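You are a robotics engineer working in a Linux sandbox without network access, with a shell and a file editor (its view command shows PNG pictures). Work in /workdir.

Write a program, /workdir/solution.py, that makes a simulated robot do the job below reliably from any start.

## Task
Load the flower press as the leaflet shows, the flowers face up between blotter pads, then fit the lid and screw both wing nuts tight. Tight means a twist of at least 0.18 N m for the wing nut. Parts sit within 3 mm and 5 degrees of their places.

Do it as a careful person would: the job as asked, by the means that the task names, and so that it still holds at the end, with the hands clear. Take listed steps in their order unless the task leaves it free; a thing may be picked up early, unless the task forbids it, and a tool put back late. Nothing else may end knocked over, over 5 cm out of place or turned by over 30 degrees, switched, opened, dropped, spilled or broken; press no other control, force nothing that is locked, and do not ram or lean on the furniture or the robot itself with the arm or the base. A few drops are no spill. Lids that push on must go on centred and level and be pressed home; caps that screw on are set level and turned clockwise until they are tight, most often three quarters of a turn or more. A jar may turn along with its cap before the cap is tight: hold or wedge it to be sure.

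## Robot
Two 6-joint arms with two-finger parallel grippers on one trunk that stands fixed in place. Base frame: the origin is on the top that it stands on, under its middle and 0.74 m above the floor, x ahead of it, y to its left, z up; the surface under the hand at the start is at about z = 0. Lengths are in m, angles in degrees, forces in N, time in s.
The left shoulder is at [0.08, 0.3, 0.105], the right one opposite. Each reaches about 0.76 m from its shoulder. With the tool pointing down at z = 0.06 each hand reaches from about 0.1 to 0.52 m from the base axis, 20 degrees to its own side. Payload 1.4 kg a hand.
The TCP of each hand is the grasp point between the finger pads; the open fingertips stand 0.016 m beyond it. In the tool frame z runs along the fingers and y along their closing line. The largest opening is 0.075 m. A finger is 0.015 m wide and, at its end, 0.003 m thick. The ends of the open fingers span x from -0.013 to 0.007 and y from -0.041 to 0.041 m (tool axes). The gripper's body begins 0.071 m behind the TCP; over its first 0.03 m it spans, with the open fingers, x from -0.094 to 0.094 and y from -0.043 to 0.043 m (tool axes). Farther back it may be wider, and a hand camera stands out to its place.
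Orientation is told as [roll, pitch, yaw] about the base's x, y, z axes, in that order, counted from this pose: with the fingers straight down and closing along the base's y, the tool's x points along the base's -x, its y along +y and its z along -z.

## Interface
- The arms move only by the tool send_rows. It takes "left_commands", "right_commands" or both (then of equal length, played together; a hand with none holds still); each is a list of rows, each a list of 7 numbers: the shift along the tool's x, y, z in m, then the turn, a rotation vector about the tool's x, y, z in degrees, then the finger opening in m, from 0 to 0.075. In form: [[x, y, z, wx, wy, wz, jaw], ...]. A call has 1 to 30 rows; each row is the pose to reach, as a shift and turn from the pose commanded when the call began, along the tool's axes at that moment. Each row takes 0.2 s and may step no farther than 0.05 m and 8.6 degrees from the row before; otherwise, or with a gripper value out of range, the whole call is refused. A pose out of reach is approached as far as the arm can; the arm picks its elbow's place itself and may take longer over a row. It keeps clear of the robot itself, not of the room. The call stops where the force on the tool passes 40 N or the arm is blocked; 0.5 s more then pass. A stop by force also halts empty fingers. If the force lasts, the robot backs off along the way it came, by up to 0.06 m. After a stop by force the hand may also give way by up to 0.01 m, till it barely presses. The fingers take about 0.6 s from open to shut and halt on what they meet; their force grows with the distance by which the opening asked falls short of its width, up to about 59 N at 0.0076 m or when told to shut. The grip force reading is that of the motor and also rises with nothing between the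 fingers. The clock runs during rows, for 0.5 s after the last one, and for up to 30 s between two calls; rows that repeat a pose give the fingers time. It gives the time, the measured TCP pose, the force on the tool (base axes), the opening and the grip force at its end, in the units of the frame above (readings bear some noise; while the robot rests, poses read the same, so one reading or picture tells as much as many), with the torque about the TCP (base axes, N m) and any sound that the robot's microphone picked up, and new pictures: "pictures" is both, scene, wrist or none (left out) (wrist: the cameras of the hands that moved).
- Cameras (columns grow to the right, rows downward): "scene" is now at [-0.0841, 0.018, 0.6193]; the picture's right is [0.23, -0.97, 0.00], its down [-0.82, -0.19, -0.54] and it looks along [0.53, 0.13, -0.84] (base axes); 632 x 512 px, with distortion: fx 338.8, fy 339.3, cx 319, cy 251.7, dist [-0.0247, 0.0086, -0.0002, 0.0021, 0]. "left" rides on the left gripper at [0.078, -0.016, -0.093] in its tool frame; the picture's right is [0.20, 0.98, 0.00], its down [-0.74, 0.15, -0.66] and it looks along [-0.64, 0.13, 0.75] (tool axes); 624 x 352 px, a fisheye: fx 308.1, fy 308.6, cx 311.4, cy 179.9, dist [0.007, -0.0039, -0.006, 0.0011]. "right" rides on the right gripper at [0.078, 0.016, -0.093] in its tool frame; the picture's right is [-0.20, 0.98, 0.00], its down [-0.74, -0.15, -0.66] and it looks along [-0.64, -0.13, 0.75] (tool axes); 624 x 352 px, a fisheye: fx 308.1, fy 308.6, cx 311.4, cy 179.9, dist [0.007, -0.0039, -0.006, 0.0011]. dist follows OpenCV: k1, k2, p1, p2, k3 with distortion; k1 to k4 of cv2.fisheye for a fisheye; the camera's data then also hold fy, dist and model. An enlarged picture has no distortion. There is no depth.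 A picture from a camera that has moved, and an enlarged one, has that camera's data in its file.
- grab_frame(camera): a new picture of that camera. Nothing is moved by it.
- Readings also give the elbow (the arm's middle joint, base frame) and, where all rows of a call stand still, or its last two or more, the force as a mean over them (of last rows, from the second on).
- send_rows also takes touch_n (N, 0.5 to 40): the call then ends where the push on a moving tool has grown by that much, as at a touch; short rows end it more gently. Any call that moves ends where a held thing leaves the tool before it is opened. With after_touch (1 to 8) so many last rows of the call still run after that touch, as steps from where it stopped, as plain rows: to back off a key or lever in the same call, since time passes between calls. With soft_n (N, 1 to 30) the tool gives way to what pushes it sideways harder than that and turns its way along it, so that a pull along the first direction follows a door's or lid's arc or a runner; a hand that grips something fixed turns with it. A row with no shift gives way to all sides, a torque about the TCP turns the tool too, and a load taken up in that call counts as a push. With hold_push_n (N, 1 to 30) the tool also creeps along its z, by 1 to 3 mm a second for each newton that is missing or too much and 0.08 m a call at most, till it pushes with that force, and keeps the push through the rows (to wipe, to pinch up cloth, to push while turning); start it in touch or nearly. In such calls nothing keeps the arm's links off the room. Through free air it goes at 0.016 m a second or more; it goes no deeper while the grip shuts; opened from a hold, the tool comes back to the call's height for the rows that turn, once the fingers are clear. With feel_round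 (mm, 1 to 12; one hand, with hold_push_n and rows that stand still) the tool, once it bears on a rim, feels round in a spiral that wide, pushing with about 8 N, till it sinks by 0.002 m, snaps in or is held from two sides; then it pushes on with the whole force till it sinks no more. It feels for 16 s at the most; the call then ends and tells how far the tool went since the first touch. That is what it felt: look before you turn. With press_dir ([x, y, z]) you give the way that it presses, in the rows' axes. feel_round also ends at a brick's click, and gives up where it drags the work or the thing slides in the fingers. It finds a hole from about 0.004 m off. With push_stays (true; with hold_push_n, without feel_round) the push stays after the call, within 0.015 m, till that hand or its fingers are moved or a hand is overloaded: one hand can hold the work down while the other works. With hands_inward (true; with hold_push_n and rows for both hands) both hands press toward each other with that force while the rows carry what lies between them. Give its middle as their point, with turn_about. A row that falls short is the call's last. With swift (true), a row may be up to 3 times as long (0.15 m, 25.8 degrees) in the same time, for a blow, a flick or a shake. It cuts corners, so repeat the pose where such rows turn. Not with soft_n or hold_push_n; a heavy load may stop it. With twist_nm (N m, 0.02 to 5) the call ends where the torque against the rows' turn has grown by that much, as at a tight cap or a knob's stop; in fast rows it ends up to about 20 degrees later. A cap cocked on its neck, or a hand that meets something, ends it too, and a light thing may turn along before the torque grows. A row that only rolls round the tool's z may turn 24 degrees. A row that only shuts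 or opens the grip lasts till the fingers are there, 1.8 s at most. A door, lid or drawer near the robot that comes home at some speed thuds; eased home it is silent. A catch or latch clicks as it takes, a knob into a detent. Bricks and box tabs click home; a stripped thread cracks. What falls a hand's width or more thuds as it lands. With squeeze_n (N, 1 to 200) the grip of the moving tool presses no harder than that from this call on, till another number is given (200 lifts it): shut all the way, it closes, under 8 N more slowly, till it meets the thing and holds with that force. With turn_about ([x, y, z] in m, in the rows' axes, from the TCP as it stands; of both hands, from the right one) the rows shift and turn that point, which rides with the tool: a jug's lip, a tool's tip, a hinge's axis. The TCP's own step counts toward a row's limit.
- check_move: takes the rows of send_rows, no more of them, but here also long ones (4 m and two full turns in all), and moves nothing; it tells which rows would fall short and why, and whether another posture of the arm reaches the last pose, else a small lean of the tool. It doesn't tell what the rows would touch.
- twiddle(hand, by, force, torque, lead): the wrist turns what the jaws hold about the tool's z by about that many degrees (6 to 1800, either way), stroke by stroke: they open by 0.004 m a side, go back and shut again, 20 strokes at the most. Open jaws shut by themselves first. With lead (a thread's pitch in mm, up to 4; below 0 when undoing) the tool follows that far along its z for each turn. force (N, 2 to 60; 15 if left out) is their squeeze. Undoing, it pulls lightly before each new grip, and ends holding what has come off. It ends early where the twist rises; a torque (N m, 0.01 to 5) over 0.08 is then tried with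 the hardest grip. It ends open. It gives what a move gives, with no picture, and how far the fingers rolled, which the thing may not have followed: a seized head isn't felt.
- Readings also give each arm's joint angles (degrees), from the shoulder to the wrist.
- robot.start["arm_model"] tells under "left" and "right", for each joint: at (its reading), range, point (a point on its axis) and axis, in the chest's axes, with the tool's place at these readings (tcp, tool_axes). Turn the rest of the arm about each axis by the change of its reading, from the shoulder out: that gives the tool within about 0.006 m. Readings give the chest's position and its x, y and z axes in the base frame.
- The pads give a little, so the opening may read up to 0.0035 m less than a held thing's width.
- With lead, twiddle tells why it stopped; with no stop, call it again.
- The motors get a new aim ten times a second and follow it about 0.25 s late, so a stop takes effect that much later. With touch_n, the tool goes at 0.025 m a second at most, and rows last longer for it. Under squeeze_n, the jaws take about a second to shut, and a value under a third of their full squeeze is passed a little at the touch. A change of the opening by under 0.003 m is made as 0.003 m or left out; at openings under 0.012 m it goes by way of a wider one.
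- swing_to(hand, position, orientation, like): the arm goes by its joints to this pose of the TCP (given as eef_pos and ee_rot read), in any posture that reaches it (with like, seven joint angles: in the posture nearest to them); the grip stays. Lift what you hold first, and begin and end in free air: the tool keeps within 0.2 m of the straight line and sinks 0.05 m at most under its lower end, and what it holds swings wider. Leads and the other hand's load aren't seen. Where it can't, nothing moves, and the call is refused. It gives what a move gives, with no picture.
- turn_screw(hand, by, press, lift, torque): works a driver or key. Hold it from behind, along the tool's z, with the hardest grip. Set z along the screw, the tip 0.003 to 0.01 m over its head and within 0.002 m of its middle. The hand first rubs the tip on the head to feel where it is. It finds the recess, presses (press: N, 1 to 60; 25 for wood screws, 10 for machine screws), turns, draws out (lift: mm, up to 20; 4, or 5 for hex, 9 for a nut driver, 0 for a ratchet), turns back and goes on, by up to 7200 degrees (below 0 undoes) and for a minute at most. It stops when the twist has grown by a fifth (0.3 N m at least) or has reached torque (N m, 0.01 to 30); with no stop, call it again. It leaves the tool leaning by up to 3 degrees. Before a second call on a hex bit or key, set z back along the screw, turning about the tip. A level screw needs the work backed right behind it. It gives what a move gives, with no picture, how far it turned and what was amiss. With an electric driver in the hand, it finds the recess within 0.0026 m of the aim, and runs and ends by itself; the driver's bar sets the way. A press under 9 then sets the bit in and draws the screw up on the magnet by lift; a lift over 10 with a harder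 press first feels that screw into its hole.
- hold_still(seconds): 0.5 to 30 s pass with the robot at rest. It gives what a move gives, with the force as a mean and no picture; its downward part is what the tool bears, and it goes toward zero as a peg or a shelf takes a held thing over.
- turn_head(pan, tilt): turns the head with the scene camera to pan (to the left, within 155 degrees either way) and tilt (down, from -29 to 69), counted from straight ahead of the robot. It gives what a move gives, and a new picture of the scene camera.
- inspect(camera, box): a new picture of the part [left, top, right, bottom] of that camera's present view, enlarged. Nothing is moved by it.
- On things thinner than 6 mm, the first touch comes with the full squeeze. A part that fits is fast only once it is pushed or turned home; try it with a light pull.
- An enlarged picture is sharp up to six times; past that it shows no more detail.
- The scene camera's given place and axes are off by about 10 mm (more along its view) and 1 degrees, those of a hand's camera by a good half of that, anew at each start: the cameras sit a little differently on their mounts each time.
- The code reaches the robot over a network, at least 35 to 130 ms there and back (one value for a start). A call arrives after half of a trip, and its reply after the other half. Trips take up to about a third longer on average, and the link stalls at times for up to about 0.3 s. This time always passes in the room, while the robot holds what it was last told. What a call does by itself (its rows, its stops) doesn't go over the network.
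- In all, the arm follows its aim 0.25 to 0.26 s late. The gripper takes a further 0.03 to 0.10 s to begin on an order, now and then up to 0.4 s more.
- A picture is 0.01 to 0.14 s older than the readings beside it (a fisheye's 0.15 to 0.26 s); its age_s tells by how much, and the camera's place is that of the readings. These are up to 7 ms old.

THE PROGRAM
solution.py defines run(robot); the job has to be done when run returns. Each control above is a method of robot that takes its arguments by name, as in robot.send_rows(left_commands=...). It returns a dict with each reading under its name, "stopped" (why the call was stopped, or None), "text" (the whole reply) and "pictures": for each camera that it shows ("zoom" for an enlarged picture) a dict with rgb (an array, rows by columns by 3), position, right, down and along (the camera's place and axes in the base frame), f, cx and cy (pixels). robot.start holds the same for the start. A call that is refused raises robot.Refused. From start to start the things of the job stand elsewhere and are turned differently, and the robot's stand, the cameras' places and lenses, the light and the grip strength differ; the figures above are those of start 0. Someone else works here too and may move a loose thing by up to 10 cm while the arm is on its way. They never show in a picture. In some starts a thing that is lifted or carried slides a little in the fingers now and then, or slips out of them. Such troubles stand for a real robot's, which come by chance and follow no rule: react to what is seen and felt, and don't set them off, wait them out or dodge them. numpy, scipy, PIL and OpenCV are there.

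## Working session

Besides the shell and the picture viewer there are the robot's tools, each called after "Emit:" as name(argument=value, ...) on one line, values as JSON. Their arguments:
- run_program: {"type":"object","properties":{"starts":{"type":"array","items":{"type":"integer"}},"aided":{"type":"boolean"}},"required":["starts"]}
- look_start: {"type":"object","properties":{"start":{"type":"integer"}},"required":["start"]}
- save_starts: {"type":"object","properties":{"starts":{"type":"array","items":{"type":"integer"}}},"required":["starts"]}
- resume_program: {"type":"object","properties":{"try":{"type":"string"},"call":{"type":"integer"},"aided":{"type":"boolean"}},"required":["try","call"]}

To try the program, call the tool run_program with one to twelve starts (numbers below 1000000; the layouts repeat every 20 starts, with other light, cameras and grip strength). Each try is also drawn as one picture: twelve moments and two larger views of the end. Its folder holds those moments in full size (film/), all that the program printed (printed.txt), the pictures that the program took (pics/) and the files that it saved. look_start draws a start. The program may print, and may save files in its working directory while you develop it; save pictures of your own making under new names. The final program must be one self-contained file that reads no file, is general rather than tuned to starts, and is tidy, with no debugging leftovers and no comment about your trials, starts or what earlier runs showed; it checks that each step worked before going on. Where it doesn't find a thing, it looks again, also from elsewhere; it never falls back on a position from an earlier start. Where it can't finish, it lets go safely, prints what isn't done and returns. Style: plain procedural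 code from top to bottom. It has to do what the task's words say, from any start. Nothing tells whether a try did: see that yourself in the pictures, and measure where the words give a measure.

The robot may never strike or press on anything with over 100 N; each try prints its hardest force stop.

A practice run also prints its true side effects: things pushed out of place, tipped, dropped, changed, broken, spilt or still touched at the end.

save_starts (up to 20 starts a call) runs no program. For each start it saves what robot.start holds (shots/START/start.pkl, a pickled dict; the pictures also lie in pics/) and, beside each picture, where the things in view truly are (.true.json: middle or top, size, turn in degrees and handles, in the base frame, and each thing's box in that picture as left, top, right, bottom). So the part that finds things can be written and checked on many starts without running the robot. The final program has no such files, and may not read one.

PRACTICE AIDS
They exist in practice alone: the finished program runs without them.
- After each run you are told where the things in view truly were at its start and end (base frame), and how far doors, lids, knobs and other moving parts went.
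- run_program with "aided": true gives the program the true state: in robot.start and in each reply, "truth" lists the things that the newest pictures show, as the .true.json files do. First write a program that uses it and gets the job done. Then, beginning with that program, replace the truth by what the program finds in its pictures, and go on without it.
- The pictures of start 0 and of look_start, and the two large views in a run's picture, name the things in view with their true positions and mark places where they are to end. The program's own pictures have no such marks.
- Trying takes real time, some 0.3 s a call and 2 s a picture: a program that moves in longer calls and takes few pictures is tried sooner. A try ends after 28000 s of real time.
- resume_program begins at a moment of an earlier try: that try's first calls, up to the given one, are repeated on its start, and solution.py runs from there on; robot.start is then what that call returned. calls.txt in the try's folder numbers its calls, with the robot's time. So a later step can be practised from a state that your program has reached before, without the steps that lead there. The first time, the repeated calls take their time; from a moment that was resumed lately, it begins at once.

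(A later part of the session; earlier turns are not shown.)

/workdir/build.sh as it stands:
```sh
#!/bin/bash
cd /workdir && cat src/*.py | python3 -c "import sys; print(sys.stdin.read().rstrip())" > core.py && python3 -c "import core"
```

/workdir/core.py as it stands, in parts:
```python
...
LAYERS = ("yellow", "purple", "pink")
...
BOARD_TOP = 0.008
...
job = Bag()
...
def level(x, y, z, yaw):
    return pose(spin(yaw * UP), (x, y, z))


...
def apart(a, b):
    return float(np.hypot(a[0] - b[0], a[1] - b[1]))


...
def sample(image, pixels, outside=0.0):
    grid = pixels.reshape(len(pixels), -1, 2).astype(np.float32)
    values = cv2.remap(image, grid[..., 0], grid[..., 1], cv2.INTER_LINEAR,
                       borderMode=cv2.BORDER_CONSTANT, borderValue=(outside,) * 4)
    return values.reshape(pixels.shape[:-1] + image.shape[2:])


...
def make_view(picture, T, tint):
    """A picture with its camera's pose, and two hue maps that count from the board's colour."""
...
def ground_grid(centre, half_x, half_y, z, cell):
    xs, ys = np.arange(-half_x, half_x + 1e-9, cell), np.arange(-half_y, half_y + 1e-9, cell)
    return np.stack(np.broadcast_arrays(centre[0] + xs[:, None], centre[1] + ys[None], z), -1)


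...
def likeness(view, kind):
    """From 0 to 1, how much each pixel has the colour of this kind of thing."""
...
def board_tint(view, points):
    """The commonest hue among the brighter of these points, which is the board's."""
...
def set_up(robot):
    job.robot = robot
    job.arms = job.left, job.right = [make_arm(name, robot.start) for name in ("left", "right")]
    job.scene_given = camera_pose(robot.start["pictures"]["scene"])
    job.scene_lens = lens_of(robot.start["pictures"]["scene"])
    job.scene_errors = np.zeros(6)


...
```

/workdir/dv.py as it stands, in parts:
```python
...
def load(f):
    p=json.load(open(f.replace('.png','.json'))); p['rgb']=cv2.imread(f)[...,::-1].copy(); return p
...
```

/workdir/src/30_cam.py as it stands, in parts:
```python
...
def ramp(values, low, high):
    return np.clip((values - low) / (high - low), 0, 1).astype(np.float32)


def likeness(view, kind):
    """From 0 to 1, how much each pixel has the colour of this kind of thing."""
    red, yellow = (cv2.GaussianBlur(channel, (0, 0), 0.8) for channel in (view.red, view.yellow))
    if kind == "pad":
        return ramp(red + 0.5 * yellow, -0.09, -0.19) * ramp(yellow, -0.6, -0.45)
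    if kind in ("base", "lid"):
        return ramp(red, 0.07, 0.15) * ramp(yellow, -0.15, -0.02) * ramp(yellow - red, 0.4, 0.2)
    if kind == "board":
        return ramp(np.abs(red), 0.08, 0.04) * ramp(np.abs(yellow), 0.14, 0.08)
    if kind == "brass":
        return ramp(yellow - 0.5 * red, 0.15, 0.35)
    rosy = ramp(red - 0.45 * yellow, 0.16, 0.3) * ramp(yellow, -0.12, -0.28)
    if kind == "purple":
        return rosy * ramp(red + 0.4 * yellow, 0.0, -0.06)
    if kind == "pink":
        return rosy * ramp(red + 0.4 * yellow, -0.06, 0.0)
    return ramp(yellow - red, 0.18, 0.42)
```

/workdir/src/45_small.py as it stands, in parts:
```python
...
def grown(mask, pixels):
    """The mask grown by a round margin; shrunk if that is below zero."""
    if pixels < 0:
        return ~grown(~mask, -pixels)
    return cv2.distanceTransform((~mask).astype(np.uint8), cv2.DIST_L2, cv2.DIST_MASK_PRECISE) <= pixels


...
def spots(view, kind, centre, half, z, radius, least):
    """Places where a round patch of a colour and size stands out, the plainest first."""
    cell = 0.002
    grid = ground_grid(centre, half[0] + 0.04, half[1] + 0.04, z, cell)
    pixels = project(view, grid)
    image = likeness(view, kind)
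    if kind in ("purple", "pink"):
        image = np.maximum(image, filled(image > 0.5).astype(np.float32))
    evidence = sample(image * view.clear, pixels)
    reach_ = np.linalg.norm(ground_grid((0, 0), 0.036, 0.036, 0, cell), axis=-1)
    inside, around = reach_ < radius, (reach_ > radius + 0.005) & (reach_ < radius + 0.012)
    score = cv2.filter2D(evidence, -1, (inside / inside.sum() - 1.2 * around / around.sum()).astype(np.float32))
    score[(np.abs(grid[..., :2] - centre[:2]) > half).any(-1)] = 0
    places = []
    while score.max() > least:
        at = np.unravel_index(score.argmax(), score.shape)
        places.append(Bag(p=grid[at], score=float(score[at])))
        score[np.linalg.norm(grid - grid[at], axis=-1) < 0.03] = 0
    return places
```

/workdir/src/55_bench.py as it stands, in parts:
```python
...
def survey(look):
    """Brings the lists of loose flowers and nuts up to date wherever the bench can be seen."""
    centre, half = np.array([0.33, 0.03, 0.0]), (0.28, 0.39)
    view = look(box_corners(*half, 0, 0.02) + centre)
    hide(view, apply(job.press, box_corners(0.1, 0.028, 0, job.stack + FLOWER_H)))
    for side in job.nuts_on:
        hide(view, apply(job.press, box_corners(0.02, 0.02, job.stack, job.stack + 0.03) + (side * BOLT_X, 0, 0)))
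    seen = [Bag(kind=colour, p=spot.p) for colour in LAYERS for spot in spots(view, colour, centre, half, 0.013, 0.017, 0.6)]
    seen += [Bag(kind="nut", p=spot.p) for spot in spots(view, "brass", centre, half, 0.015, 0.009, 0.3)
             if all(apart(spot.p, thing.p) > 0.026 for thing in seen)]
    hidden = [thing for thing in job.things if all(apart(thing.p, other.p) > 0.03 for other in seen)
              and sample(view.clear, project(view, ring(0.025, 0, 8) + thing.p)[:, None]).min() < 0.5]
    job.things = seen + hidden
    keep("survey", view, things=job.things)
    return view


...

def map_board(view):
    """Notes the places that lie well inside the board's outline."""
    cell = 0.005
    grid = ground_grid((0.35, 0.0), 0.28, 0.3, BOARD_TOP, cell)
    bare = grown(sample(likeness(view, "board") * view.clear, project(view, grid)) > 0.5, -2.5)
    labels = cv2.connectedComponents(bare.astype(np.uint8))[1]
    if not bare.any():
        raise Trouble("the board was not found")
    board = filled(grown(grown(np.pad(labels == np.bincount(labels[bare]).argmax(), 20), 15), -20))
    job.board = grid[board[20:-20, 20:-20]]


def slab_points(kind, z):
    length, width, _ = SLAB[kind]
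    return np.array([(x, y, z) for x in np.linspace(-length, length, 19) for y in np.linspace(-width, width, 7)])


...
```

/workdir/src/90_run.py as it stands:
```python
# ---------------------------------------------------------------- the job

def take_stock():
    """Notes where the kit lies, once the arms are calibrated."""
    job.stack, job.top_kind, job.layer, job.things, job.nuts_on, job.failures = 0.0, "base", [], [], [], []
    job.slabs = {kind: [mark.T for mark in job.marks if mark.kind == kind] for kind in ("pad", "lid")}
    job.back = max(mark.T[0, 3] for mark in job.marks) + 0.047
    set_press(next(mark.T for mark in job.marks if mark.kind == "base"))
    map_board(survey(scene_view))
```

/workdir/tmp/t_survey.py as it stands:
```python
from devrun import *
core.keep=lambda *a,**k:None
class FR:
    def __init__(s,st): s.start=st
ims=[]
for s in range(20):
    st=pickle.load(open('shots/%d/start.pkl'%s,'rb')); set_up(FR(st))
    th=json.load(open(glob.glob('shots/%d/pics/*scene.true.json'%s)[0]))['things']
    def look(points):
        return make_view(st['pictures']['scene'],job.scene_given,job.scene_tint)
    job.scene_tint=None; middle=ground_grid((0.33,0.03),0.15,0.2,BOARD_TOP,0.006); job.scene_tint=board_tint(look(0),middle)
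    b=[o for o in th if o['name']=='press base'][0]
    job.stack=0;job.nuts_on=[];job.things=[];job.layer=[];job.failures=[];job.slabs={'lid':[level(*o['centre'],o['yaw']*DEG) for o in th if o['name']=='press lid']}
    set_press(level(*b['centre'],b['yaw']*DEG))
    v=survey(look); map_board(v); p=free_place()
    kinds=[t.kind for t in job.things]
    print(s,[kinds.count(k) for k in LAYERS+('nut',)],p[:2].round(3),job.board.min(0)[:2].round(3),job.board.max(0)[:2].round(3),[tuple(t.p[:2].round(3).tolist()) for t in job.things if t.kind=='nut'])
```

```bash
cd /workdir && python - <<'E'
s=open('src/55_bench.py').read()
a=s.index('def map_board'); b=s.index('def slab_points')
s=s[:a]+'''def map_board():
    """Notes the places that lie well within the spread of the kit, and so on its board."""
    places = [thing.p[:2] for thing in job.things] + [mark.T[:2, 3] for mark in job.marks]
    hull = cv2.convexHull(np.array(places, np.float32))
    grid = ground_grid(np.mean(places, 0), 0.3, 0.3, BOARD_TOP, 0.005).reshape(-1, 3)
    job.board = grid[[cv2.pointPolygonTest(hull, (float(x), float(y)), True) > 0.022 for x, y, _ in grid]]


'''+s[b:]
s=s.replace('''             if all(apart(spot.p, thing.p) > 0.026 for thing in seen)]
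''','''             if all(apart(spot.p, thing.p) > 0.026 for thing in seen)][:2 - len(job.nuts_on)]
''')
open('src/55_bench.py','w').write(s)
s=open('src/45_small.py').read()
s=s.replace('''    evidence = sample(image * view.clear, pixels)
    reach_''','''    evidence = sample(image * view.clear, pixels)
    evidence[grown(cv2.blur(evidence, (31, 31)) > 0.7, 22)] = 0
    reach_''')
open('src/45_small.py','w').write(s)
s=open('src/90_run.py').read()
s=s.replace("    map_board(survey(scene_view))\n","    survey(scene_view)\n    map_board()\n")
open('src/90_run.py','w').write(s)
s=open('tmp/t_survey.py').read()
s=s.replace("map_board(v);","job.marks=[Bag(T=level(*o['centre'],0)) for o in th if o['name'] in('press base','press lid','blotter pad')]; map_board();")
s=s.replace("[tuple(t.p[:2].round(3).tolist()) for t in job.things if t.kind=='nut'])","[round(sp.score,2) for sp in spots(v,'brass',np.array([.33,.03,0]),(.28,.39),.015,.009,.2) if all(apart(sp.p,t.p)>.026 for t in job.things if t.kind!='nut')][:5],[(round(min(sp.score for sp in spots(v,c,np.array([.33,.03,0]),(.28,.39),.013,.017,.2)[:3]),2),[round(sp.score,2) for sp in spots(v,c,np.array([.33,.03,0]),(.28,.39),.013,.017,.2)[3:4]]) for c in LAYERS])")
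open('tmp/t_survey.py','w').write(s)
E
./build.sh; python tmp/t_survey.py
```

```text
0 [3, 3, 3, 2] [ 0.281 -0.055] [ 0.196 -0.2  ] [0.486 0.335] [0.8, 0.71, 0.3, 0.27, 0.25] [(0.97, [0.38]), (0.94, []), (0.99, [])]
1 [3, 3, 3, 2] [ 0.234 -0.024] [ 0.199 -0.209] [0.459 0.336] [0.75, 0.71, 0.39, 0.34, 0.28] [(0.93, [0.35]), (0.68, []), (0.94, [0.24])]
2 [3, 3, 3, 2] [ 0.315 -0.039] [ 0.22  -0.144] [0.475 0.386] [0.77, 0.63, 0.47, 0.28, 0.26] [(0.83, [0.36]), (0.98, []), (0.97, [])]
3 [3, 3, 3, 2] [0.235 0.016] [ 0.215 -0.204] [0.42  0.336] [0.71, 0.65, 0.21] [(0.79, [0.22]), (0.99, []), (0.99, [])]
4 [3, 3, 3, 2] [ 0.219 -0.041] [ 0.194 -0.201] [0.454 0.334] [0.7, 0.66] [(0.85, [0.23]), (0.99, []), (0.99, [])]
5 [3, 3, 3, 2] [ 0.269 -0.046] [ 0.219 -0.206] [0.419 0.334] [0.7, 0.57, 0.29, 0.25, 0.21] [(0.95, [0.29]), (0.98, []), (0.99, [])]
6 [3, 3, 3, 2] [0.293 0.011] [ 0.258 -0.159] [0.483 0.386] [0.82, 0.75, 0.23] [(0.99, [0.38]), (0.89, []), (0.93, [])]
7 [2, 3, 3, 2] [ 0.217 -0.002] [ 0.187 -0.197] [0.437 0.333] [0.74, 0.59, 0.55, 0.45, 0.42] [(0.6, [0.33]), (0.93, []), (0.98, [])]
8 [3, 3, 3, 2] [ 0.391 -0.017] [ 0.221 -0.217] [0.496 0.338] [0.68, 0.68, 0.39, 0.37, 0.37] [(0.83, [0.27]), (0.93, []), (0.97, [])]
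9 [3, 3, 3, 2] [ 0.248 -0.042] [ 0.213 -0.207] [0.473 0.333] [0.77, 0.74, 0.28, 0.24] [(0.77, [0.32]), (0.91, []), (0.98, [])]
10 [3, 2, 3, 2] [ 0.278 -0.055] [ 0.208 -0.19 ] [0.418 0.335] [0.75, 0.74, 0.41, 0.39, 0.38] [(0.98, [0.36]), (0.47, []), (0.99, [0.42])]
11 [3, 3, 3, 2] [ 0.202 -0.103] [ 0.162 -0.178] [0.417 0.337] [0.74, 0.72, 0.33, 0.27, 0.26] [(0.8, [0.31]), (0.99, []), (0.99, [])]
12 [3, 3, 3, 2] [ 0.195 -0.002] [ 0.155 -0.207] [0.42  0.333] [0.79, 0.74] [(0.98, [0.36]), (0.93, []), (0.98, [])]
13 [3, 3, 3, 2] [ 0.256 -0.048] [ 0.216 -0.198] [0.471 0.337] [0.83, 0.78, 0.3, 0.28, 0.27] [(0.98, [0.4]), (0.71, []), (0.91, [0.21])]
14 [3, 3, 3, 2] [ 0.286 -0.076] [ 0.216 -0.206] [0.461 0.334] [0.72, 0.69, 0.21] [(0.98, [0.25]), (0.97, []), (0.99, [])]
15 [3, 3, 3, 2] [ 0.224 -0.02 ] [ 0.189 -0.215] [0.454 0.335] [0.8, 0.7, 0.33, 0.32, 0.31] [(0.99, [0.37]), (0.89, []), (0.84, [])]
16 [3, 3, 3, 2] [ 0.366 -0.   ] [ 0.266 -0.095] [0.516 0.435] [0.85, 0.81, 0.26, 0.23, 0.23] [(0.94, [0.51]), (0.98, []), (0.97, [])]
17 [3, 3, 3, 2] [0.217 0.021] [ 0.192 -0.184] [0.422 0.336] [0.8, 0.7, 0.31, 0.26, 0.26] [(0.98, [0.35]), (0.99, []), (0.99, [])]
18 [3, 3, 3, 2] [ 0.278 -0.026] [ 0.243 -0.206] [0.498 0.334] [0.81, 0.76, 0.46, 0.41, 0.36] [(0.94, [0.37]), (0.98, []), (0.85, [])]
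19 [3, 2, 3, 2] [ 0.222 -0.067] [ 0.212 -0.207] [0.417 0.338] [0.61, 0.61] [(0.96, [0.25]), (0.47, []), (0.98, [0.36])]
```

```bash
cd /workdir && cat > tmp/t_col.py <<'E'
from devrun import *
core.keep=lambda *a,**k:None
class FR:
    def __init__(s,st): s.start=st
for s in range(20):
    st=pickle.load(open('shots/%d/start.pkl'%s,'rb')); set_up(FR(st))
    th=json.load(open(glob.glob('shots/%d/pics/*scene.true.json'%s)[0]))['things']
    look=lambda p: make_view(st['pictures']['scene'],job.scene_given,job.scene_tint)
    job.scene_tint=None; middle=ground_grid((0.33,0.03),0.15,0.2,BOARD_TOP,0.006); job.scene_tint=board_tint(look(0),middle); v=look(0)
    rosy=np.maximum(likeness(v,'purple'),likeness(v,'pink'))>.4; out=[]
    for o in th:
        if o['name'][:4] in('purp','pink'):
            l,t,r,b=o['box']; m=rosy[t:b+1,l:r+1]; R=np.median(v.red[t:b+1,l:r+1][m]); Y=np.median(v.yellow[t:b+1,l:r+1][m])
            out.append('%s %.2f,%.2f=%.2f'%(o['name'][:2],R,Y,R+.4*Y))
    print(s,' '.join(out))
E
python tmp/t_col.py
```

```text
0 pu 0.16,-0.76=-0.14 pu 0.15,-0.79=-0.17 pu 0.16,-0.76=-0.14 pi 0.30,-0.41=0.13 pi 0.29,-0.43=0.12 pi 0.30,-0.41=0.13
1 pu 0.15,-0.79=-0.17 pu 0.14,-0.75=-0.16 pu 0.17,-0.61=-0.07 pi 0.30,-0.40=0.15 pi 0.28,-0.38=0.13 pi 0.26,-0.38=0.11
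2 pu 0.15,-0.75=-0.15 pu 0.15,-0.70=-0.13 pu 0.14,-0.62=-0.10 pi 0.27,-0.40=0.11 pi 0.27,-0.36=0.12 pi 0.27,-0.36=0.13
3 pu 0.13,-0.78=-0.18 pu 0.13,-0.74=-0.16 pu 0.14,-0.73=-0.15 pi 0.28,-0.42=0.11 pi 0.28,-0.40=0.12 pi 0.27,-0.39=0.11
4 pu 0.13,-0.74=-0.16 pu 0.13,-0.73=-0.16 pu 0.14,-0.69=-0.14 pi 0.28,-0.39=0.13 pi 0.28,-0.43=0.11 pi 0.27,-0.38=0.12
5 pu 0.15,-0.78=-0.16 pu 0.14,-0.68=-0.13 pu 0.15,-0.64=-0.10 pi 0.27,-0.41=0.11 pi 0.26,-0.39=0.10 pi 0.26,-0.38=0.11
6 pu 0.14,-0.81=-0.18 pu 0.14,-0.76=-0.16 pu 0.15,-0.69=-0.12 pi 0.31,-0.43=0.14 pi 0.31,-0.44=0.14 pi 0.28,-0.41=0.12
7 pu 0.16,-0.66=-0.10 pu 0.15,-0.73=-0.15 pu 0.16,-0.64=-0.10 pi 0.27,-0.42=0.10 pi 0.27,-0.40=0.11 pi 0.27,-0.36=0.13
8 pu 0.15,-0.66=-0.11 pu 0.15,-0.73=-0.14 pu 0.16,-0.65=-0.10 pi 0.28,-0.38=0.13 pi 0.28,-0.40=0.12 pi 0.27,-0.38=0.12
9 pu 0.14,-0.77=-0.17 pu 0.14,-0.72=-0.15 pu 0.15,-0.64=-0.11 pi 0.27,-0.42=0.10 pi 0.27,-0.38=0.11 pi 0.27,-0.36=0.13
10 pu 0.16,-0.84=-0.17 pu 0.15,-0.77=-0.16 pu 0.19,-0.55=-0.03 pi 0.29,-0.40=0.13 pi 0.28,-0.43=0.10 pi 0.27,-0.40=0.11
11 pu 0.14,-0.86=-0.20 pu 0.14,-0.82=-0.19 pu 0.15,-0.77=-0.15 pi 0.30,-0.45=0.12 pi 0.32,-0.45=0.14 pi 0.28,-0.41=0.12
12 pu 0.13,-0.74=-0.17 pu 0.12,-0.73=-0.17 pu 0.13,-0.71=-0.15 pi 0.26,-0.38=0.11 pi 0.27,-0.42=0.10 pi 0.25,-0.36=0.11
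13 pu 0.14,-0.82=-0.18 pu 0.15,-0.78=-0.17 pu 0.15,-0.58=-0.08 pi 0.31,-0.42=0.14 pi 0.28,-0.42=0.12 pi 0.28,-0.41=0.12
14 pu 0.15,-0.84=-0.19 pu 0.14,-0.79=-0.17 pu 0.15,-0.72=-0.14 pi 0.30,-0.45=0.12 pi 0.29,-0.42=0.12 pi 0.28,-0.41=0.12
15 pu 0.14,-0.84=-0.19 pu 0.14,-0.80=-0.18 pu 0.16,-0.69=-0.12 pi 0.30,-0.46=0.11 pi 0.32,-0.37=0.17 pi 0.28,-0.42=0.11
16 pu 0.15,-0.69=-0.12 pu 0.15,-0.76=-0.16 pu 0.15,-0.77=-0.16 pi 0.28,-0.44=0.10 pi 0.31,-0.44=0.13 pi 0.29,-0.38=0.14
17 pu 0.16,-0.85=-0.18 pu 0.15,-0.78=-0.16 pu 0.17,-0.74=-0.13 pi 0.30,-0.44=0.12 pi 0.29,-0.43=0.11 pi 0.29,-0.41=0.13
18 pu 0.15,-0.77=-0.16 pu 0.14,-0.73=-0.15 pu 0.14,-0.68=-0.13 pi 0.30,-0.35=0.16 pi 0.29,-0.42=0.12 pi 0.26,-0.35=0.12
19 pu 0.15,-0.69=-0.12 pu 0.14,-0.70=-0.14 pu 0.16,-0.49=-0.04 pi 0.27,-0.40=0.10 pi 0.26,-0.39=0.11 pi 0.26,-0.36=0.12
```

```bash
cd /workdir && python - <<'E'
s=open('src/30_cam.py').read()
s=s.replace("ramp(red + 0.4 * yellow, 0.0, -0.06)","ramp(red + 0.4 * yellow, 0.07, 0.01)").replace("ramp(red + 0.4 * yellow, -0.06, 0.0)","ramp(red + 0.4 * yellow, 0.01, 0.07)")
open('src/30_cam.py','w').write(s)
s=open('src/45_small.py').read()
s=s.replace('''    evidence[grown(cv2.blur(evidence, (31, 31)) > 0.7, 22)] = 0
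''','''    if kind == "brass":
        evidence[grown(cv2.blur(evidence, (31, 31)) > 0.7, 22)] = 0
''')
open('src/45_small.py','w').write(s)
E
./build.sh; python tmp/t_survey.py | cut -c1-18 | tr '\n' ' '
```

```text
0 [3, 3, 3, 2] [ 0 1 [3, 3, 3, 2] [ 0 2 [3, 3, 3, 2] [ 0 3 [3, 3, 3, 2] [0. 4 [3, 3, 3, 2] [ 0 5 [3, 3, 3, 2] [ 0 6 [3, 3, 3, 2] [0. 7 [3, 3, 3, 2] [ 0 8 [3, 3, 3, 2] [ 0 9 [3, 3, 3, 2] [ 0 10 [3, 3, 3, 2] [  11 [3, 3, 3, 2] [  12 [3, 3, 3, 2] [  13 [3, 3, 3, 2] [  14 [3, 3, 3, 2] [  15 [3, 3, 3, 2] [  16 [3, 3, 3, 2] [  17 [3, 3, 3, 2] [0 18 [3, 3, 3, 2] [  19 [3, 3, 3, 2] [  
```

Emit:
run_program(starts=[0,4,6,11])

```text
start 0: the program ran to its end; ended at 1047 s after 436 calls; force stops 1, the hardest at 40 N; side effects: press aster2 broken; picture: runs/013_start0/film.png
truly, at the start (base frame, m): press base middle [0.327, 0.12, 0.052], turned -90.0 degrees; blotter pad middle [0.191, 0.36, 0.019], turned -90.0 degrees; yellow chrysanthemum head middle [0.218, -0.026, 0.013], turned 138.0 degrees; yellow chrysanthemum head middle [0.493, -0.238, 0.008], turned -89.0 degrees; yellow chrysanthemum head middle [0.149, 0.006, 0.011], turned -134.0 degrees; blotter pad middle [0.275, 0.36, 0.019], turned -90.0 degrees; purple aster head middle [0.377, -0.24, 0.009], turned 158.0 degrees; purple aster head middle [0.335, -0.025, 0.013], turned -74.0 degrees; purple aster head middle [0.478, -0.151, 0.013], turned -167.0 degrees; blotter pad middle [0.359, 0.36, 0.019], turned -90.0 degrees; pink daisy head middle [0.385, -0.174, 0.013], turned -83.0 degrees; pink daisy head middle [0.322, -0.117, 0.013], turned 149.0 degrees; pink daisy head middle [0.418, -0.074, 0.013], turned 89.0 degrees; blotter pad middle [0.443, 0.36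, 0.019], turned -90.0 degrees; press lid middle [0.439, 0.12, 0.014], turned -90.0 degrees; wing nut middle [0.219, 0.153, 0.017], turned -133.0 degrees
truly, at the end (base frame, m): press base middle [0.326, 0.12, 0.052], turned -90.0 degrees; blotter pad middle [0.191, 0.361, 0.019], turned -90.0 degrees; blotter pad middle [0.326, 0.119, 0.027], turned -90.0 degrees; purple aster head middle [0.325, 0.12, 0.049], turned 45.0 degrees; purple aster head middle [0.325, 0.171, 0.049], turned -166.0 degrees; purple aster head middle [0.508, -0.148, 0.003], turned -66.0 degrees; blotter pad middle [0.326, 0.122, 0.042], turned -90.0 degrees; pink daisy head middle [0.383, -0.174, 0.013], turned -83.0 degrees; pink daisy head middle [0.32, -0.117, 0.013], turned 149.0 degrees; pink daisy head middle [0.416, -0.074, 0.013], turned 89.0 degrees; blotter pad middle [0.443, 0.36, 0.019], turned -90.0 degrees; press lid middle [0.438, 0.12, 0.014], turned -90.0 degrees; wing nut middle [0.218, 0.154, 0.017], turned -134.0 degrees; wing nut middle [0.216, 0.071, 0.017], turned -70.0 degrees; yellow t-shirt middle [0.28, -0.373, 0.031], its own corners (two of the hem, then the upper outer ends) [[0.275, -0.294, 0.001], [0.283, -0.366, 0.001], [0.181, -0.422, 0.001], [0.356, -0.318, 0.001]], the middle of its top edge [0.257, -0.457, 0.005], 20% lying open; press board middle [0.316, 0.12, 0.008], turned -90.0 degrees
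74, in add_flowers
    changed = fetch_flower(find_thing(colour), empty[0])
                           ~~~~~~~~~~^^^^^^^^
  File "/workdir/core.py", line 1130, in find_thing
    raise Trouble("no %s was found" % (kind if kind == "nut" else kind + " flower"))
core.Trouble: no purple flower was found

start 4: the program ran to its end; ended at 737 s after 328 calls; force stops 0; side effects: none; picture: runs/013_start4/film.png
truly, at the start (base frame, m): press base middle [0.327, 0.12, 0.052], turned -90.0 degrees; blotter pad middle [0.191, 0.36, 0.019], turned -90.0 degrees; yellow chrysanthemum head middle [0.233, 0.011, 0.013], turned 111.0 degrees; yellow chrysanthemum head middle [0.483, -0.236, 0.01], turned 53.0 degrees; yellow chrysanthemum head middle [0.222, -0.244, 0.008], turned 94.0 degrees; blotter pad middle [0.275, 0.36, 0.019], turned -90.0 degrees; purple aster head middle [0.382, -0.122, 0.013], turned -84.0 degrees; purple aster head middle [0.331, -0.051, 0.013], turned 22.0 degrees; purple aster head middle [0.462, -0.129, 0.013], turned -89.0 degrees; blotter pad middle [0.359, 0.36, 0.019], turned -90.0 degrees; pink daisy head middle [0.406, -0.199, 0.013], turned 93.0 degrees; pink daisy head middle [0.159, -0.02, 0.013], turned -77.0 degrees; pink daisy head middle [0.402, -0.049, 0.013], turned -164.0 degrees; blotter pad middle [0.443, 0.36, 0.019], turned -90.0 degrees; press lid middle [0.424, 0.115, 0.014], turned 83.0 degrees; wing nut middle [0.217, 0.17, 0.017], turned -110.0 degrees
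truly, at the end (base frame, m): press base middle [0.327, 0.12, 0.052], turned -90.0 degrees; blotter pad middle [0.191, 0.36, 0.019], turned -90.0 degrees; yellow chrysanthemum head middle [0.327, 0.168, 0.034], turned 77.0 degrees; blotter pad middle [0.326, 0.119, 0.027], turned -90.0 degrees; purple aster head middle [0.327, 0.073, 0.049], turned -80.0 degrees; purple aster head middle [0.327, 0.17, 0.049], turned -18.0 degrees; purple aster head middle [0.326, 0.12, 0.049], turned -179.0 degrees; blotter pad middle [0.326, 0.12, 0.042], turned -90.0 degrees; pink daisy head middle [0.406, -0.199, 0.013], turned 93.0 degrees; pink daisy head middle [0.159, -0.02, 0.013], turned -77.0 degrees; pink daisy head middle [0.402, -0.049, 0.013], turned -164.0 degrees; blotter pad middle [0.443, 0.36, 0.019], turned -90.0 degrees; press lid middle [0.424, 0.115, 0.014], turned 83.0 degrees; wing nut middle [0.217, 0.17, 0.017], turned -110.0 degrees; wing nut middle [0.229, 0.075, 0.017], turned -59.0 degrees; yellow t-shirt middle [0.279, -0.373, 0.032], its own corners (two of the hem, then the upper outer ends) [[0.275, -0.294, 0.001], [0.283, -0.366, 0.001], [0.181, -0.422, 0.001], [0.356, -0.318, 0.001]], the middle of its top edge [0.257, -0.457, 0.005], 20% lying open
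ake_slab
    travel(arm, raised(slab_grip(arm, kind, flattened(T)), 0.035), exact=True, jaw=OPEN)
                       ~~~~~~~~~^^^^^^^^^^^^^^^^^^^^^^^^^
  File "/workdir/core.py", line 1301, in slab_grip
    raise Trouble("the %s lies out of reach" % kind)
core.Trouble: the pad lies out of reach

start 6: the program ran to its end; ended at 1601 s after 749 calls; force stops 0; side effects: none; picture: runs/013_start6/film.png
truly, at the start (base frame, m): press base middle [0.372, 0.141, 0.052], turned 110.0 degrees; blotter pad middle [0.241, 0.41, 0.019], turned -90.0 degrees; yellow chrysanthemum head middle [0.498, -0.06, 0.013], turned -3.0 degrees; yellow chrysanthemum head middle [0.396, -0.136, 0.013], turned -145.0 degrees; yellow chrysanthemum head middle [0.295, -0.127, 0.013], turned 176.0 degrees; blotter pad middle [0.325, 0.41, 0.019], turned -90.0 degrees; purple aster head middle [0.278, -0.056, 0.013], turned -88.0 degrees; purple aster head middle [0.382, -0.035, 0.013], turned -108.0 degrees; purple aster head middle [0.492, -0.186, 0.01], turned 24.0 degrees; blotter pad middle [0.409, 0.41, 0.019], turned -90.0 degrees; pink daisy head middle [0.221, 0.024, 0.013], turned -87.0 degrees; pink daisy head middle [0.27, -0.187, 0.01], turned 85.0 degrees; pink daisy head middle [0.44, -0.04, 0.013], turned -101.0 degrees; blotter pad middle [0.493, 0.41, 0.019], turned -90.0 degrees; press lid middle [0.489, 0.17, 0.014], turned -90.0 degrees; wing nut middle [0.267, 0.22, 0.017], turned -110.0 degrees
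truly, at the end (base frame, m): press base middle [0.379, 0.147, 0.052], turned 116.0 degrees; blotter pad middle [0.241, 0.41, 0.019], turned -90.0 degrees; yellow chrysanthemum head middle [0.401, 0.105, 0.035], turned 10.0 degrees; blotter pad middle [0.379, 0.146, 0.027], turned -65.0 degrees; purple aster head middle [0.275, -0.03, 0.013], turned -66.0 degrees; purple aster head middle [0.273, 0.03, 0.013], turned -125.0 degrees; purple aster head middle [0.402, 0.203, 0.025], turned 74.0 degrees; blotter pad middle [0.38, 0.146, 0.042], turned -65.0 degrees; pink daisy head middle [0.221, 0.024, 0.013], turned -87.0 degrees; pink daisy head middle [0.27, -0.188, 0.01], turned 85.0 degrees; pink daisy head middle [0.44, -0.04, 0.013], turned -101.0 degrees; blotter pad middle [0.493, 0.41, 0.019], turned -90.0 degrees; press lid middle [0.491, 0.171, 0.014], turned -89.0 degrees; wing nut middle [0.267, 0.22, 0.017], turned -110.0 degrees; wing nut middle [0.267, 0.12, 0.017], turned -70.0 degrees; yellow t-shirt middle [0.33, -0.323, 0.032], its own corners (two of the hem, then the upper outer ends) [[0.325, -0.244, 0.001], [0.333, -0.316, 0.001], [0.231, -0.372, 0.001], [0.406, -0.268, 0.001]], the middle of its top edge [0.307, -0.407, 0.005], 20% lying open
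565, in add_flowers
    for _ in attempts(24, "the %s flowers could not all be laid" % colour):
             ~~~~~~~~^^^^^^^^^^^^^^^^^^^^^^^^^^^^^^^^^^^^^^^^^^^^^^^^^^^^^
  File "/workdir/core.py", line 1229, in attempts
    raise Trouble(what)
core.Trouble: the purple flowers could not all be laid

start 11: the program ran to its end; ended at 1062 s after 434 calls; force stops 0; side effects: none; picture: runs/013_start11/film.png
truly, at the start (base frame, m): press base middle [0.327, 0.12, 0.052], turned -90.0 degrees; blotter pad middle [0.191, 0.36, 0.019], turned -90.0 degrees; yellow chrysanthemum head middle [0.226, 0.0, 0.013], turned 104.0 degrees; yellow chrysanthemum head middle [0.341, -0.212, 0.013], turned 9.0 degrees; yellow chrysanthemum head middle [0.275, -0.232, 0.012], turned -160.0 degrees; blotter pad middle [0.275, 0.36, 0.019], turned -90.0 degrees; purple aster head middle [0.229, -0.062, 0.013], turned -142.0 degrees; purple aster head middle [0.322, -0.073, 0.013], turned -90.0 degrees; purple aster head middle [0.447, -0.182, 0.013], turned 65.0 degrees; blotter pad middle [0.359, 0.36, 0.019], turned -90.0 degrees; pink daisy head middle [0.212, -0.205, 0.013], turned -15.0 degrees; pink daisy head middle [0.141, 0.011, 0.009], turned 28.0 degrees; pink daisy head middle [0.454, -0.023, 0.013], turned 115.0 degrees; blotter pad middle [0.443, 0.36, 0.019], turned -90.0 degrees; press lid middle [0.439, 0.12, 0.014], turned -90.0 degrees; wing nut middle [0.217, 0.17, 0.017], turned -110.0 degrees
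truly, at the end (base frame, m): press base middle [0.328, 0.12, 0.052], turned -90.0 degrees; blotter pad middle [0.191, 0.36, 0.019], turned -90.0 degrees; yellow chrysanthemum head middle [0.327, 0.169, 0.035], turned 76.0 degrees; yellow chrysanthemum head middle [0.327, 0.121, 0.035], turned -3.0 degrees; yellow chrysanthemum head middle [0.26, -0.021, 0.013], turned 81.0 degrees; blotter pad middle [0.275, 0.36, 0.019], turned -90.0 degrees; purple aster head middle [0.229, -0.062, 0.013], turned -142.0 degrees; purple aster head middle [0.322, -0.073, 0.013], turned -90.0 degrees; purple aster head middle [0.447, -0.182, 0.013], turned 65.0 degrees; blotter pad middle [0.328, 0.119, 0.027], turned -90.0 degrees; pink daisy head middle [0.212, -0.205, 0.013], turned -15.0 degrees; pink daisy head middle [0.141, 0.011, 0.009], turned 28.0 degrees; pink daisy head middle [0.454, -0.023, 0.013], turned 115.0 degrees; blotter pad middle [0.443, 0.36, 0.019], turned -90.0 degrees; press lid middle [0.439, 0.12, 0.014], turned -90.0 degrees; wing nut middle [0.217, 0.17, 0.017], turned -110.0 degrees
74, in add_flowers
    changed = fetch_flower(find_thing(colour), empty[0])
                           ~~~~~~~~~~^^^^^^^^
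  File "/workdir/core.py", line 1130, in find_thing
    raise Trouble("no %s was found" % (kind if kind == "nut" else kind + " flower"))
core.Trouble: no yellow flower was found
```

```bash
cd /workdir && cut -c1-170 runs/013_start0/dbg.txt | grep -v "^ \|at grip\|Traceback" | head -150
```

```text
[38 146s] misfit [1.2 2.  1.1 1.  2.6 2.2 2.1 0.7 0.8 6.  1.4 1.2 1.5 1.4 1.3 1.3 1.2 1.  1.3 1.6 2.  1.  0.6 1.2 1.3 1.  1.6 1.4 1.5 1.3 1.5 0.7 2.5 1.9 2.1 1.9 1.5 1.  
[38 146s] CHECKPOINT cal
[39 147s] things [('yellow', (0.15, 0.008)), ('yellow', (0.22, -0.026)), ('yellow', (0.488, -0.236)), ('purple', (0.336, -0.026)), ('purple', (0.478, -0.152)), ('purple',
[42 154s] press 0.90 151 [-0.14  0.5   0.96  0.05 -0.09  0.06]
[44 159s] take pad 0.93 148 [-0.35  0.81 -0.18  0.02  0.14  0.22]
[47 165s] width 0.0555 16.0
[49 172s] held pad 0.82 125 [ 0.22 -0.02  0.64  0.03  0.08  0.18]
[57 190s] settled True [-0.46 -0.05 -0.06 -0.13  0.22 -0.04]
[58 193s] first [ 0.29  0.12 -0.41 -0.05  0.1   0.1 ]
[59 194s] held pad 0.79 120 [-0.01  0.01 -0.01 -0.01  0.03 -0.03]
[60 202s] down [-0.9   0.65 -1.1  -0.13 -0.05 -0.07]
[64 214s] press 1.00 106 [-0.07 -0.1   0.87  0.08  0.04 -0.13]
[64 214s] on top pad 0.98 175 [ 0.46 -1.25  0.83 -0.05  0.04  0.18]
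[64 214s] CHECKPOINT pad0
[66 217s] press 1.00 106 [-0.35 -0.46  0.78  0.08  0.03 -0.08]
[66 217s] pad 0.99 177 [ 0.47 -1.26  0.71 -0.03  0.02  0.19]
[67 218s] flower yellow [0.15  0.008 0.013] left 11
[69 223s] see yellow 0.98 1.00 0.091 [  1.73  -0.94   0.42  -0.09 -26.99  -0.  ] [151.73   7.06   8.92] tilt 27
[71 229s] see yellow 0.98 1.00 0.104 [-0.55 -0.42  0.18  0.7  -1.62 -0.  ] [151.18   6.64   9.11] tilt 29
[74 235s] width 0.0308 6.6
[74 235s] pass to [0.1798 0.0197 0.008 ] lean 0
[76 244s] see yellow 0.92 0.38 0.053 [-0.48  0.79  0.02 -9.83 -4.31  0.  ] [180.38  18.41  32.81] tilt 39
[76 244s] MISHAP the flower slipped out
[82 260s] press 0.98 104 [0.5  0.27 1.05 0.06 0.03 0.14]
[82 260s] pad 0.99 177 [ 0.46 -1.25  1.01 -0.06  0.02  0.19]
[83 261s] flower yellow [0.182 0.016 0.013] left 11
[85 265s] see yellow 0.98 0.90 0.105 [-0.57  0.17  0.08 -1.42  1.17  0.  ] [181.43  16.17   8.58] tilt 2
[88 270s] width 0.0308 7.9
[90 277s] see yellow 0.74 0.48 0.074 [-0.23  0.18 -0.47  2.6   4.47  0.  ] [330.9  166.79  44.38] tilt 5
[90 277s] MISHAP the flower slipped out
[96 291s] press 1.00 106 [0.29 0.6  0.85 0.04 0.02 0.06]
[96 291s] pad 1.00 149 [ 0.48 -1.28  0.77 -0.09  0.04  0.18]
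[96 291s]   laid 0.93 0.78 0.087 [-47.75   1.57   4.48] tilt 5
[97 292s] flower yellow [ 0.22  -0.026  0.013] left 10
[99 296s] see yellow 0.98 0.94 0.112 [-0.24 -0.29 -0.85 -1.17 -1.48 -0.  ] [219.76 -26.29   7.65] tilt 2
[103 302s] width 0.0319 2.1
[105 309s] see yellow 0.94 0.70 0.085 [-0.17  1.21 -0.67  0.38  4.12  0.  ] [332.17 120.36  46.01] tilt 4
[110 317s] set down [ 0.78 -0.92  1.13 -0.43 -0.07  0.04]
[114 324s] press 1.00 106 [-0.81 -0.83  0.93  0.1   0.02 -0.13]
[114 324s] pad 0.99 121 [ 0.5  -1.3   0.76 -0.03  0.01  0.18]
[114 324s]   laid 0.96 0.96 0.090 [-2.57  0.28  4.46] tilt 3
[114 324s]   laid 0.93 0.74 0.085 [-47.76   1.68   4.48] tilt 5
[114 324s] flower yellow [0.3297 0.1214 0.0342] left 10
[116 328s] see yellow 0.97 0.96 0.113 [ 1.28  1.01 -0.51 -0.05 -2.84  0.  ] [330.99 122.39  29.21] tilt 3
[119 336s] width 0.0315 4.2
[121 343s] see yellow 0.93 0.54 0.089 [ 0.67  1.99 -0.3   0.15 -1.68  0.  ] [329.9  119.96  45.07] tilt 2
[125 350s] set down [-0.63  0.53 -0.7   0.05  0.14  0.32]
[129 358s] press 1.00 106 [0.21 0.81 0.82 0.1  0.08 0.07]
[129 358s] pad 1.00 120 [ 0.51 -1.33  0.6  -0.02  0.08  0.18]
[129 358s]   laid 0.96 0.90 0.090 [-0.1   0.69  4.45] tilt 3
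[129 358s]   laid 0.94 0.80 0.086 [-47.53   1.47   4.48] tilt 4
[131 364s] flower yellow [ 0.488 -0.236  0.013] right 9
[133 375s] see yellow 0.98 0.92 0.102 [ 2.1  -6.91 -3.08  8.14  9.37 -0.  ] [ 490.1  -242.91    5.42] tilt 12
[135 379s] see yellow 0.98 0.98 0.104 [-0.82  2.7   0.22  1.57  1.93  0.  ] [ 489.28 -240.21    5.64] tilt 15
[140 386s] width 0.0308 3.7
[140 386s] pass to [0.1998 0.0047 0.008 ] lean 0
[143 398s] see yellow 0.94 0.72 0.075 [-0.07  1.14 -0.2  -3.36  0.14 -0.  ] [200.05   3.7   26.91] tilt 18
[144 401s] set down [-0.37  0.16 -0.61  0.05  0.1   0.22]
[148 427s] flower yellow [0.198 0.004 0.013] left 9
[150 503s] see yellow 0.98 0.94 0.113 [ 0.37  0.65  0.43 -0.15  0.78  0.  ] [198.37   4.65   8.93] tilt 1
[154 591s] width 0.0315 4.3
[156 644s] see yellow 0.93 0.53 0.082 [ 0.24 -0.88 -0.14  2.32 -0.78 -0.  ] [330.12  69.81  46.23] tilt 2
[158 668s] set down [-0.55  0.87  0.04 -0.19  0.05  0.09]
[162 735s] press 0.99 105 [0.34 0.08 0.99 0.08 0.09 0.12]
[162 735s] pad 0.99 93 [ 0.52 -1.34  0.67 -0.09  0.07  0.18]
[162 735s]   laid 0.94 0.90 0.068 [48.16  0.87  4.48] tilt 3
[162 735s]   laid 0.96 0.94 0.091 [0.18 0.85 4.44] tilt 3
[162 735s]   laid 0.93 0.76 0.087 [-47.69   1.54   4.48] tilt 5
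[162 735s] CHECKPOINT layer0
[164 762s] press 0.99 105 [-0.27 -0.48  1.06  0.09  0.02 -0.12]
[166 799s] take pad 0.94 149 [-0.41  0.47  0.03  0.01  0.08  0.08]
[169 853s] width 0.0555 16.9
[171 906s] held pad 0.80 122 [ 1.08  0.05  0.33  0.08  0.14 -0.02]
[173 937s] settled True [ 0.    0.22  0.18 -0.39  0.05  0.13]
[174 953s] first [ 0.17  0.69  0.57 -0.13  0.08  0.06]
[175 955s] held pad 0.79 120 [ 0.01 -0.01 -0.01  0.    0.01 -0.01]
[176 991s] down [ 0.86 -0.35 -0.74 -0.31 -0.14 -0.02]
[180 1060s] press 0.99 83 [-0.46 -0.31  0.84  0.08  0.04 -0.04]
[180 1060s] on top pad 0.98 175 [-0.29  0.91  0.84  0.01  0.09  0.29]
[180 1060s] CHECKPOINT pad1
[182 1078s] press 0.99 98 [ 0.49  0.17  0.68  0.07 -0.02  0.03]
[182 1078s] pad 0.98 175 [-0.3   0.94  0.71 -0.07  0.02  0.3 ]
[183 1080s] flower purple [ 0.336 -0.026  0.013] left 8
[185 1119s] see purple 0.97 0.88 0.115 [ 0.04  0.17  0.69  0.92 -0.73 -0.  ] [336.04 -25.83   9.19] tilt 1
[189 1124s] width 0.0315 2.5
[192 1131s] see purple 0.92 0.61 0.100 [ 0.11  0.29 -0.54  0.72  1.04  0.  ] [331.34 167.69  62.55] tilt 2
[195 1135s] set down [-1.5   1.61 -1.72  0.07  0.17  0.27]
[199 1140s] press 1.00 95 [-0.1   0.09  0.79  0.06 -0.05 -0.06]
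[199 1140s] pad 0.99 153 [-0.31  0.91  0.58 -0.11 -0.11  0.31]
[199 1141s]   laid 0.96 0.92 0.106 [-46.43   2.04   4.5 ] tilt 3
[199 1141s] flower purple [0.3315 0.1667 0.0491] left 8
[201 1143s] see purple 0.96 0.90 0.112 [-0.26  0.59  0.58  0.81 -0.36 -0.  ] [331.25 167.29  45.16] tilt 1
[204 1148s] width 0.0315 2.7
[206 1152s] see purple 0.92 0.61 0.099 [ 0.36 -2.13 -0.52  0.85  1.4   0.  ] [331.13 166.26  60.07] tilt 2
[208 1156s] set down [ 0.45 -0.58  1.02 -0.26  0.    0.16]
[212 1162s] press 1.00 93 [-0.03  0.46  0.9   0.09 -0.02  0.13]
[212 1162s] pad 0.99 147 [-0.23  0.89  0.72 -0.03  0.13  0.29]
[212 1163s]   laid 0.96 0.92 0.104 [-49.59  -0.58   4.48] tilt 2
[214 1168s] flower purple [ 0.478 -0.152  0.013] right 7
[216 1176s] see purple 0.98 0.98 0.118 [-0.32 -3.27  0.56 -0.16 -0.01 -0.  ] [ 477.68 -155.27    9.06] tilt 0
[231 1195s] MISHAP a finger landed on something
[236 1283s] press 1.00 95 [ 0.3  -0.3   1.07  0.08 -0.08 -0.09]
[236 1283s] pad 0.99 147 [-0.28  0.9   0.9  -0.06  0.    0.29]
[236 1284s]   laid 0.94 0.86 0.106 [-49.61  -0.5    4.48] tilt 2
[238 1342s] flower purple [ 0.374 -0.238  0.013] right 7
[240 1369s] see purple 0.98 0.90 0.110 [-0.17 -3.13 -3.29 17.16 -1.53 -0.  ] [ 373.83 -241.13    5.21] tilt 17
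[242 1373s] see purple 0.98 0.94 0.133 [-0.6  -0.44  1.07  2.55  1.64  0.  ] [ 373.23 -241.57    6.28] tilt 20
[255 1395s] width 0.0334 2.3
[255 1395s] pass to [0.1998 0.0047 0.008 ] lean -0
[257 1402s] see purple 0.88 0.43 0.102 [-2.78 -3.46 -0.73 -7.89  9.62  0.  ] [198.78   3.12  29.03] tilt 10
[257 1402s] MISHAP the flower slipped out
[263 1418s] press 0.99 87 [-0.38  0.03  0.81  0.08 -0.01 -0.02]
[263 1418s] pad 0.99 146 [-0.24  0.87  0.57  0.01  0.11  0.29]
[263 1418s]   laid 0.96 0.92 0.105 [-49.58  -0.48   4.48] tilt 2
[264 1419s] flower purple [0.2   0.006 0.013] left 7
[266 1423s] see purple 0.98 0.92 0.115 [ 0.9  -1.93 -1.65 -0.93 -0.19  0.  ] [200.9    4.07   6.85] tilt 1
[270 1428s] width 0.0319 3.4
[272 1434s] see purple 0.94 0.68 0.101 [-0.93 -0.09 -0.62  0.47  8.88  0.  ] [328.45 119.69  63.33] tilt 9
[275 1438s] set down [-1.41  0.77 -0.56  0.14  0.11  0.14]
[279 1444s] press 1.00 97 [ 0.13 -0.53  0.98  0.1  -0.06 -0.1 ]
[279 1444s] pad 0.99 122 [-0.28  0.87  0.7  -0.07 -0.04  0.29]
[279 1444s]   laid 0.96 0.92 0.102 [0.89 1.64 4.47] tilt 0
[279 1444s]   laid 0.97 0.94 0.105 [-49.55  -0.64   4.51] tilt 3
[279 1444s] flower purple [0.3309 0.119  0.0492] left 7
[281 1448s] see purple 0.97 0.98 0.117 [ 0.03  0.79  0.6   1.16 -0.37  0.  ] [330.91 119.81  45.27] tilt 1
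[284 1452s] width 0.0315 4.3
[286 1457s] see purple 0.93 0.59 0.103 [ 0.38 -0.18 -0.35  0.89 -1.04 -0.  ] [329.57 119.78  61.39] tilt 2
[289 1461s] set down [ 0.27 -0.36  0.41 -0.14  0.14 -0.01]
[293 1467s] press 1.00 99 [0.18 0.21 0.78 0.06 0.   0.07]
[293 1467s] pad 0.98 116 [-0.26  0.91  0.51 -0.14  0.04  0.27]
[293 1467s]   laid 0.96 0.94 0.103 [ 1.09 -1.06  4.47] tilt 1
[293 1467s]   laid 0.96 0.92 0.105 [-49.6   -0.49   4.5 ] tilt 2
[296 1472s] flower purple [ 0.478 -0.152  0.013] right 6
[298 1479s] see purple 0.98 0.98 0.116 [-0.66 -2.55  0.4  -0.72 -0.36  0.  ] [ 477.34 -154.55    8.9 ] tilt 1
[313 1499s] MISHAP a finger landed on something
[318 1579s] press 1.00 79 [-0.79 -0.15  1.03  0.07  0.05  0.01]
[318 1579s] pad 0.99 117 [-0.24  0.85  0.68 -0.04  0.1   0.26]
[318 1580s]   laid 0.97 0.96 0.101 [ 1.14 -0.96  4.48] tilt 1
[318 1580s]   laid 0.97 0.90 0.104 [-49.52  -0.46   4.49] tilt 2
[321 1642s] flower purple [ 0.478 -0.152  0.013] left 6
[321 1644s] MISHAP the flower lies out of reach
[326 1754s] press 1.00 99 [ 0.74  0.06  0.9   0.08 -0.07  0.06]
[326 1754s] pad 0.98 116 [-0.26  0.87  0.6  -0.07 -0.    0.28]
[326 1754s]   laid 0.96 0.94 0.102 [ 1.08 -1.11  4.48] tilt 1
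[326 1754s]   laid 0.96 0.94 0.105 [-49.65  -0.54   4.49] tilt 2
[329 1814s] flower purple [ 0.478 -0.152  0.013] left 6
[329 1816s] MISHAP the flower lies out of reach
[334 1911s] press 1.00 98 [ 0.28  0.61  0.91  0.11 -0.05  0.07]
[334 1911s] pad 0.99 117 [-0.27  0.85  0.6  -0.05  0.03  0.28]
[334 1911s]   laid 0.97 0.98 0.102 [ 1.37 -0.91  4.49] tilt 1
```

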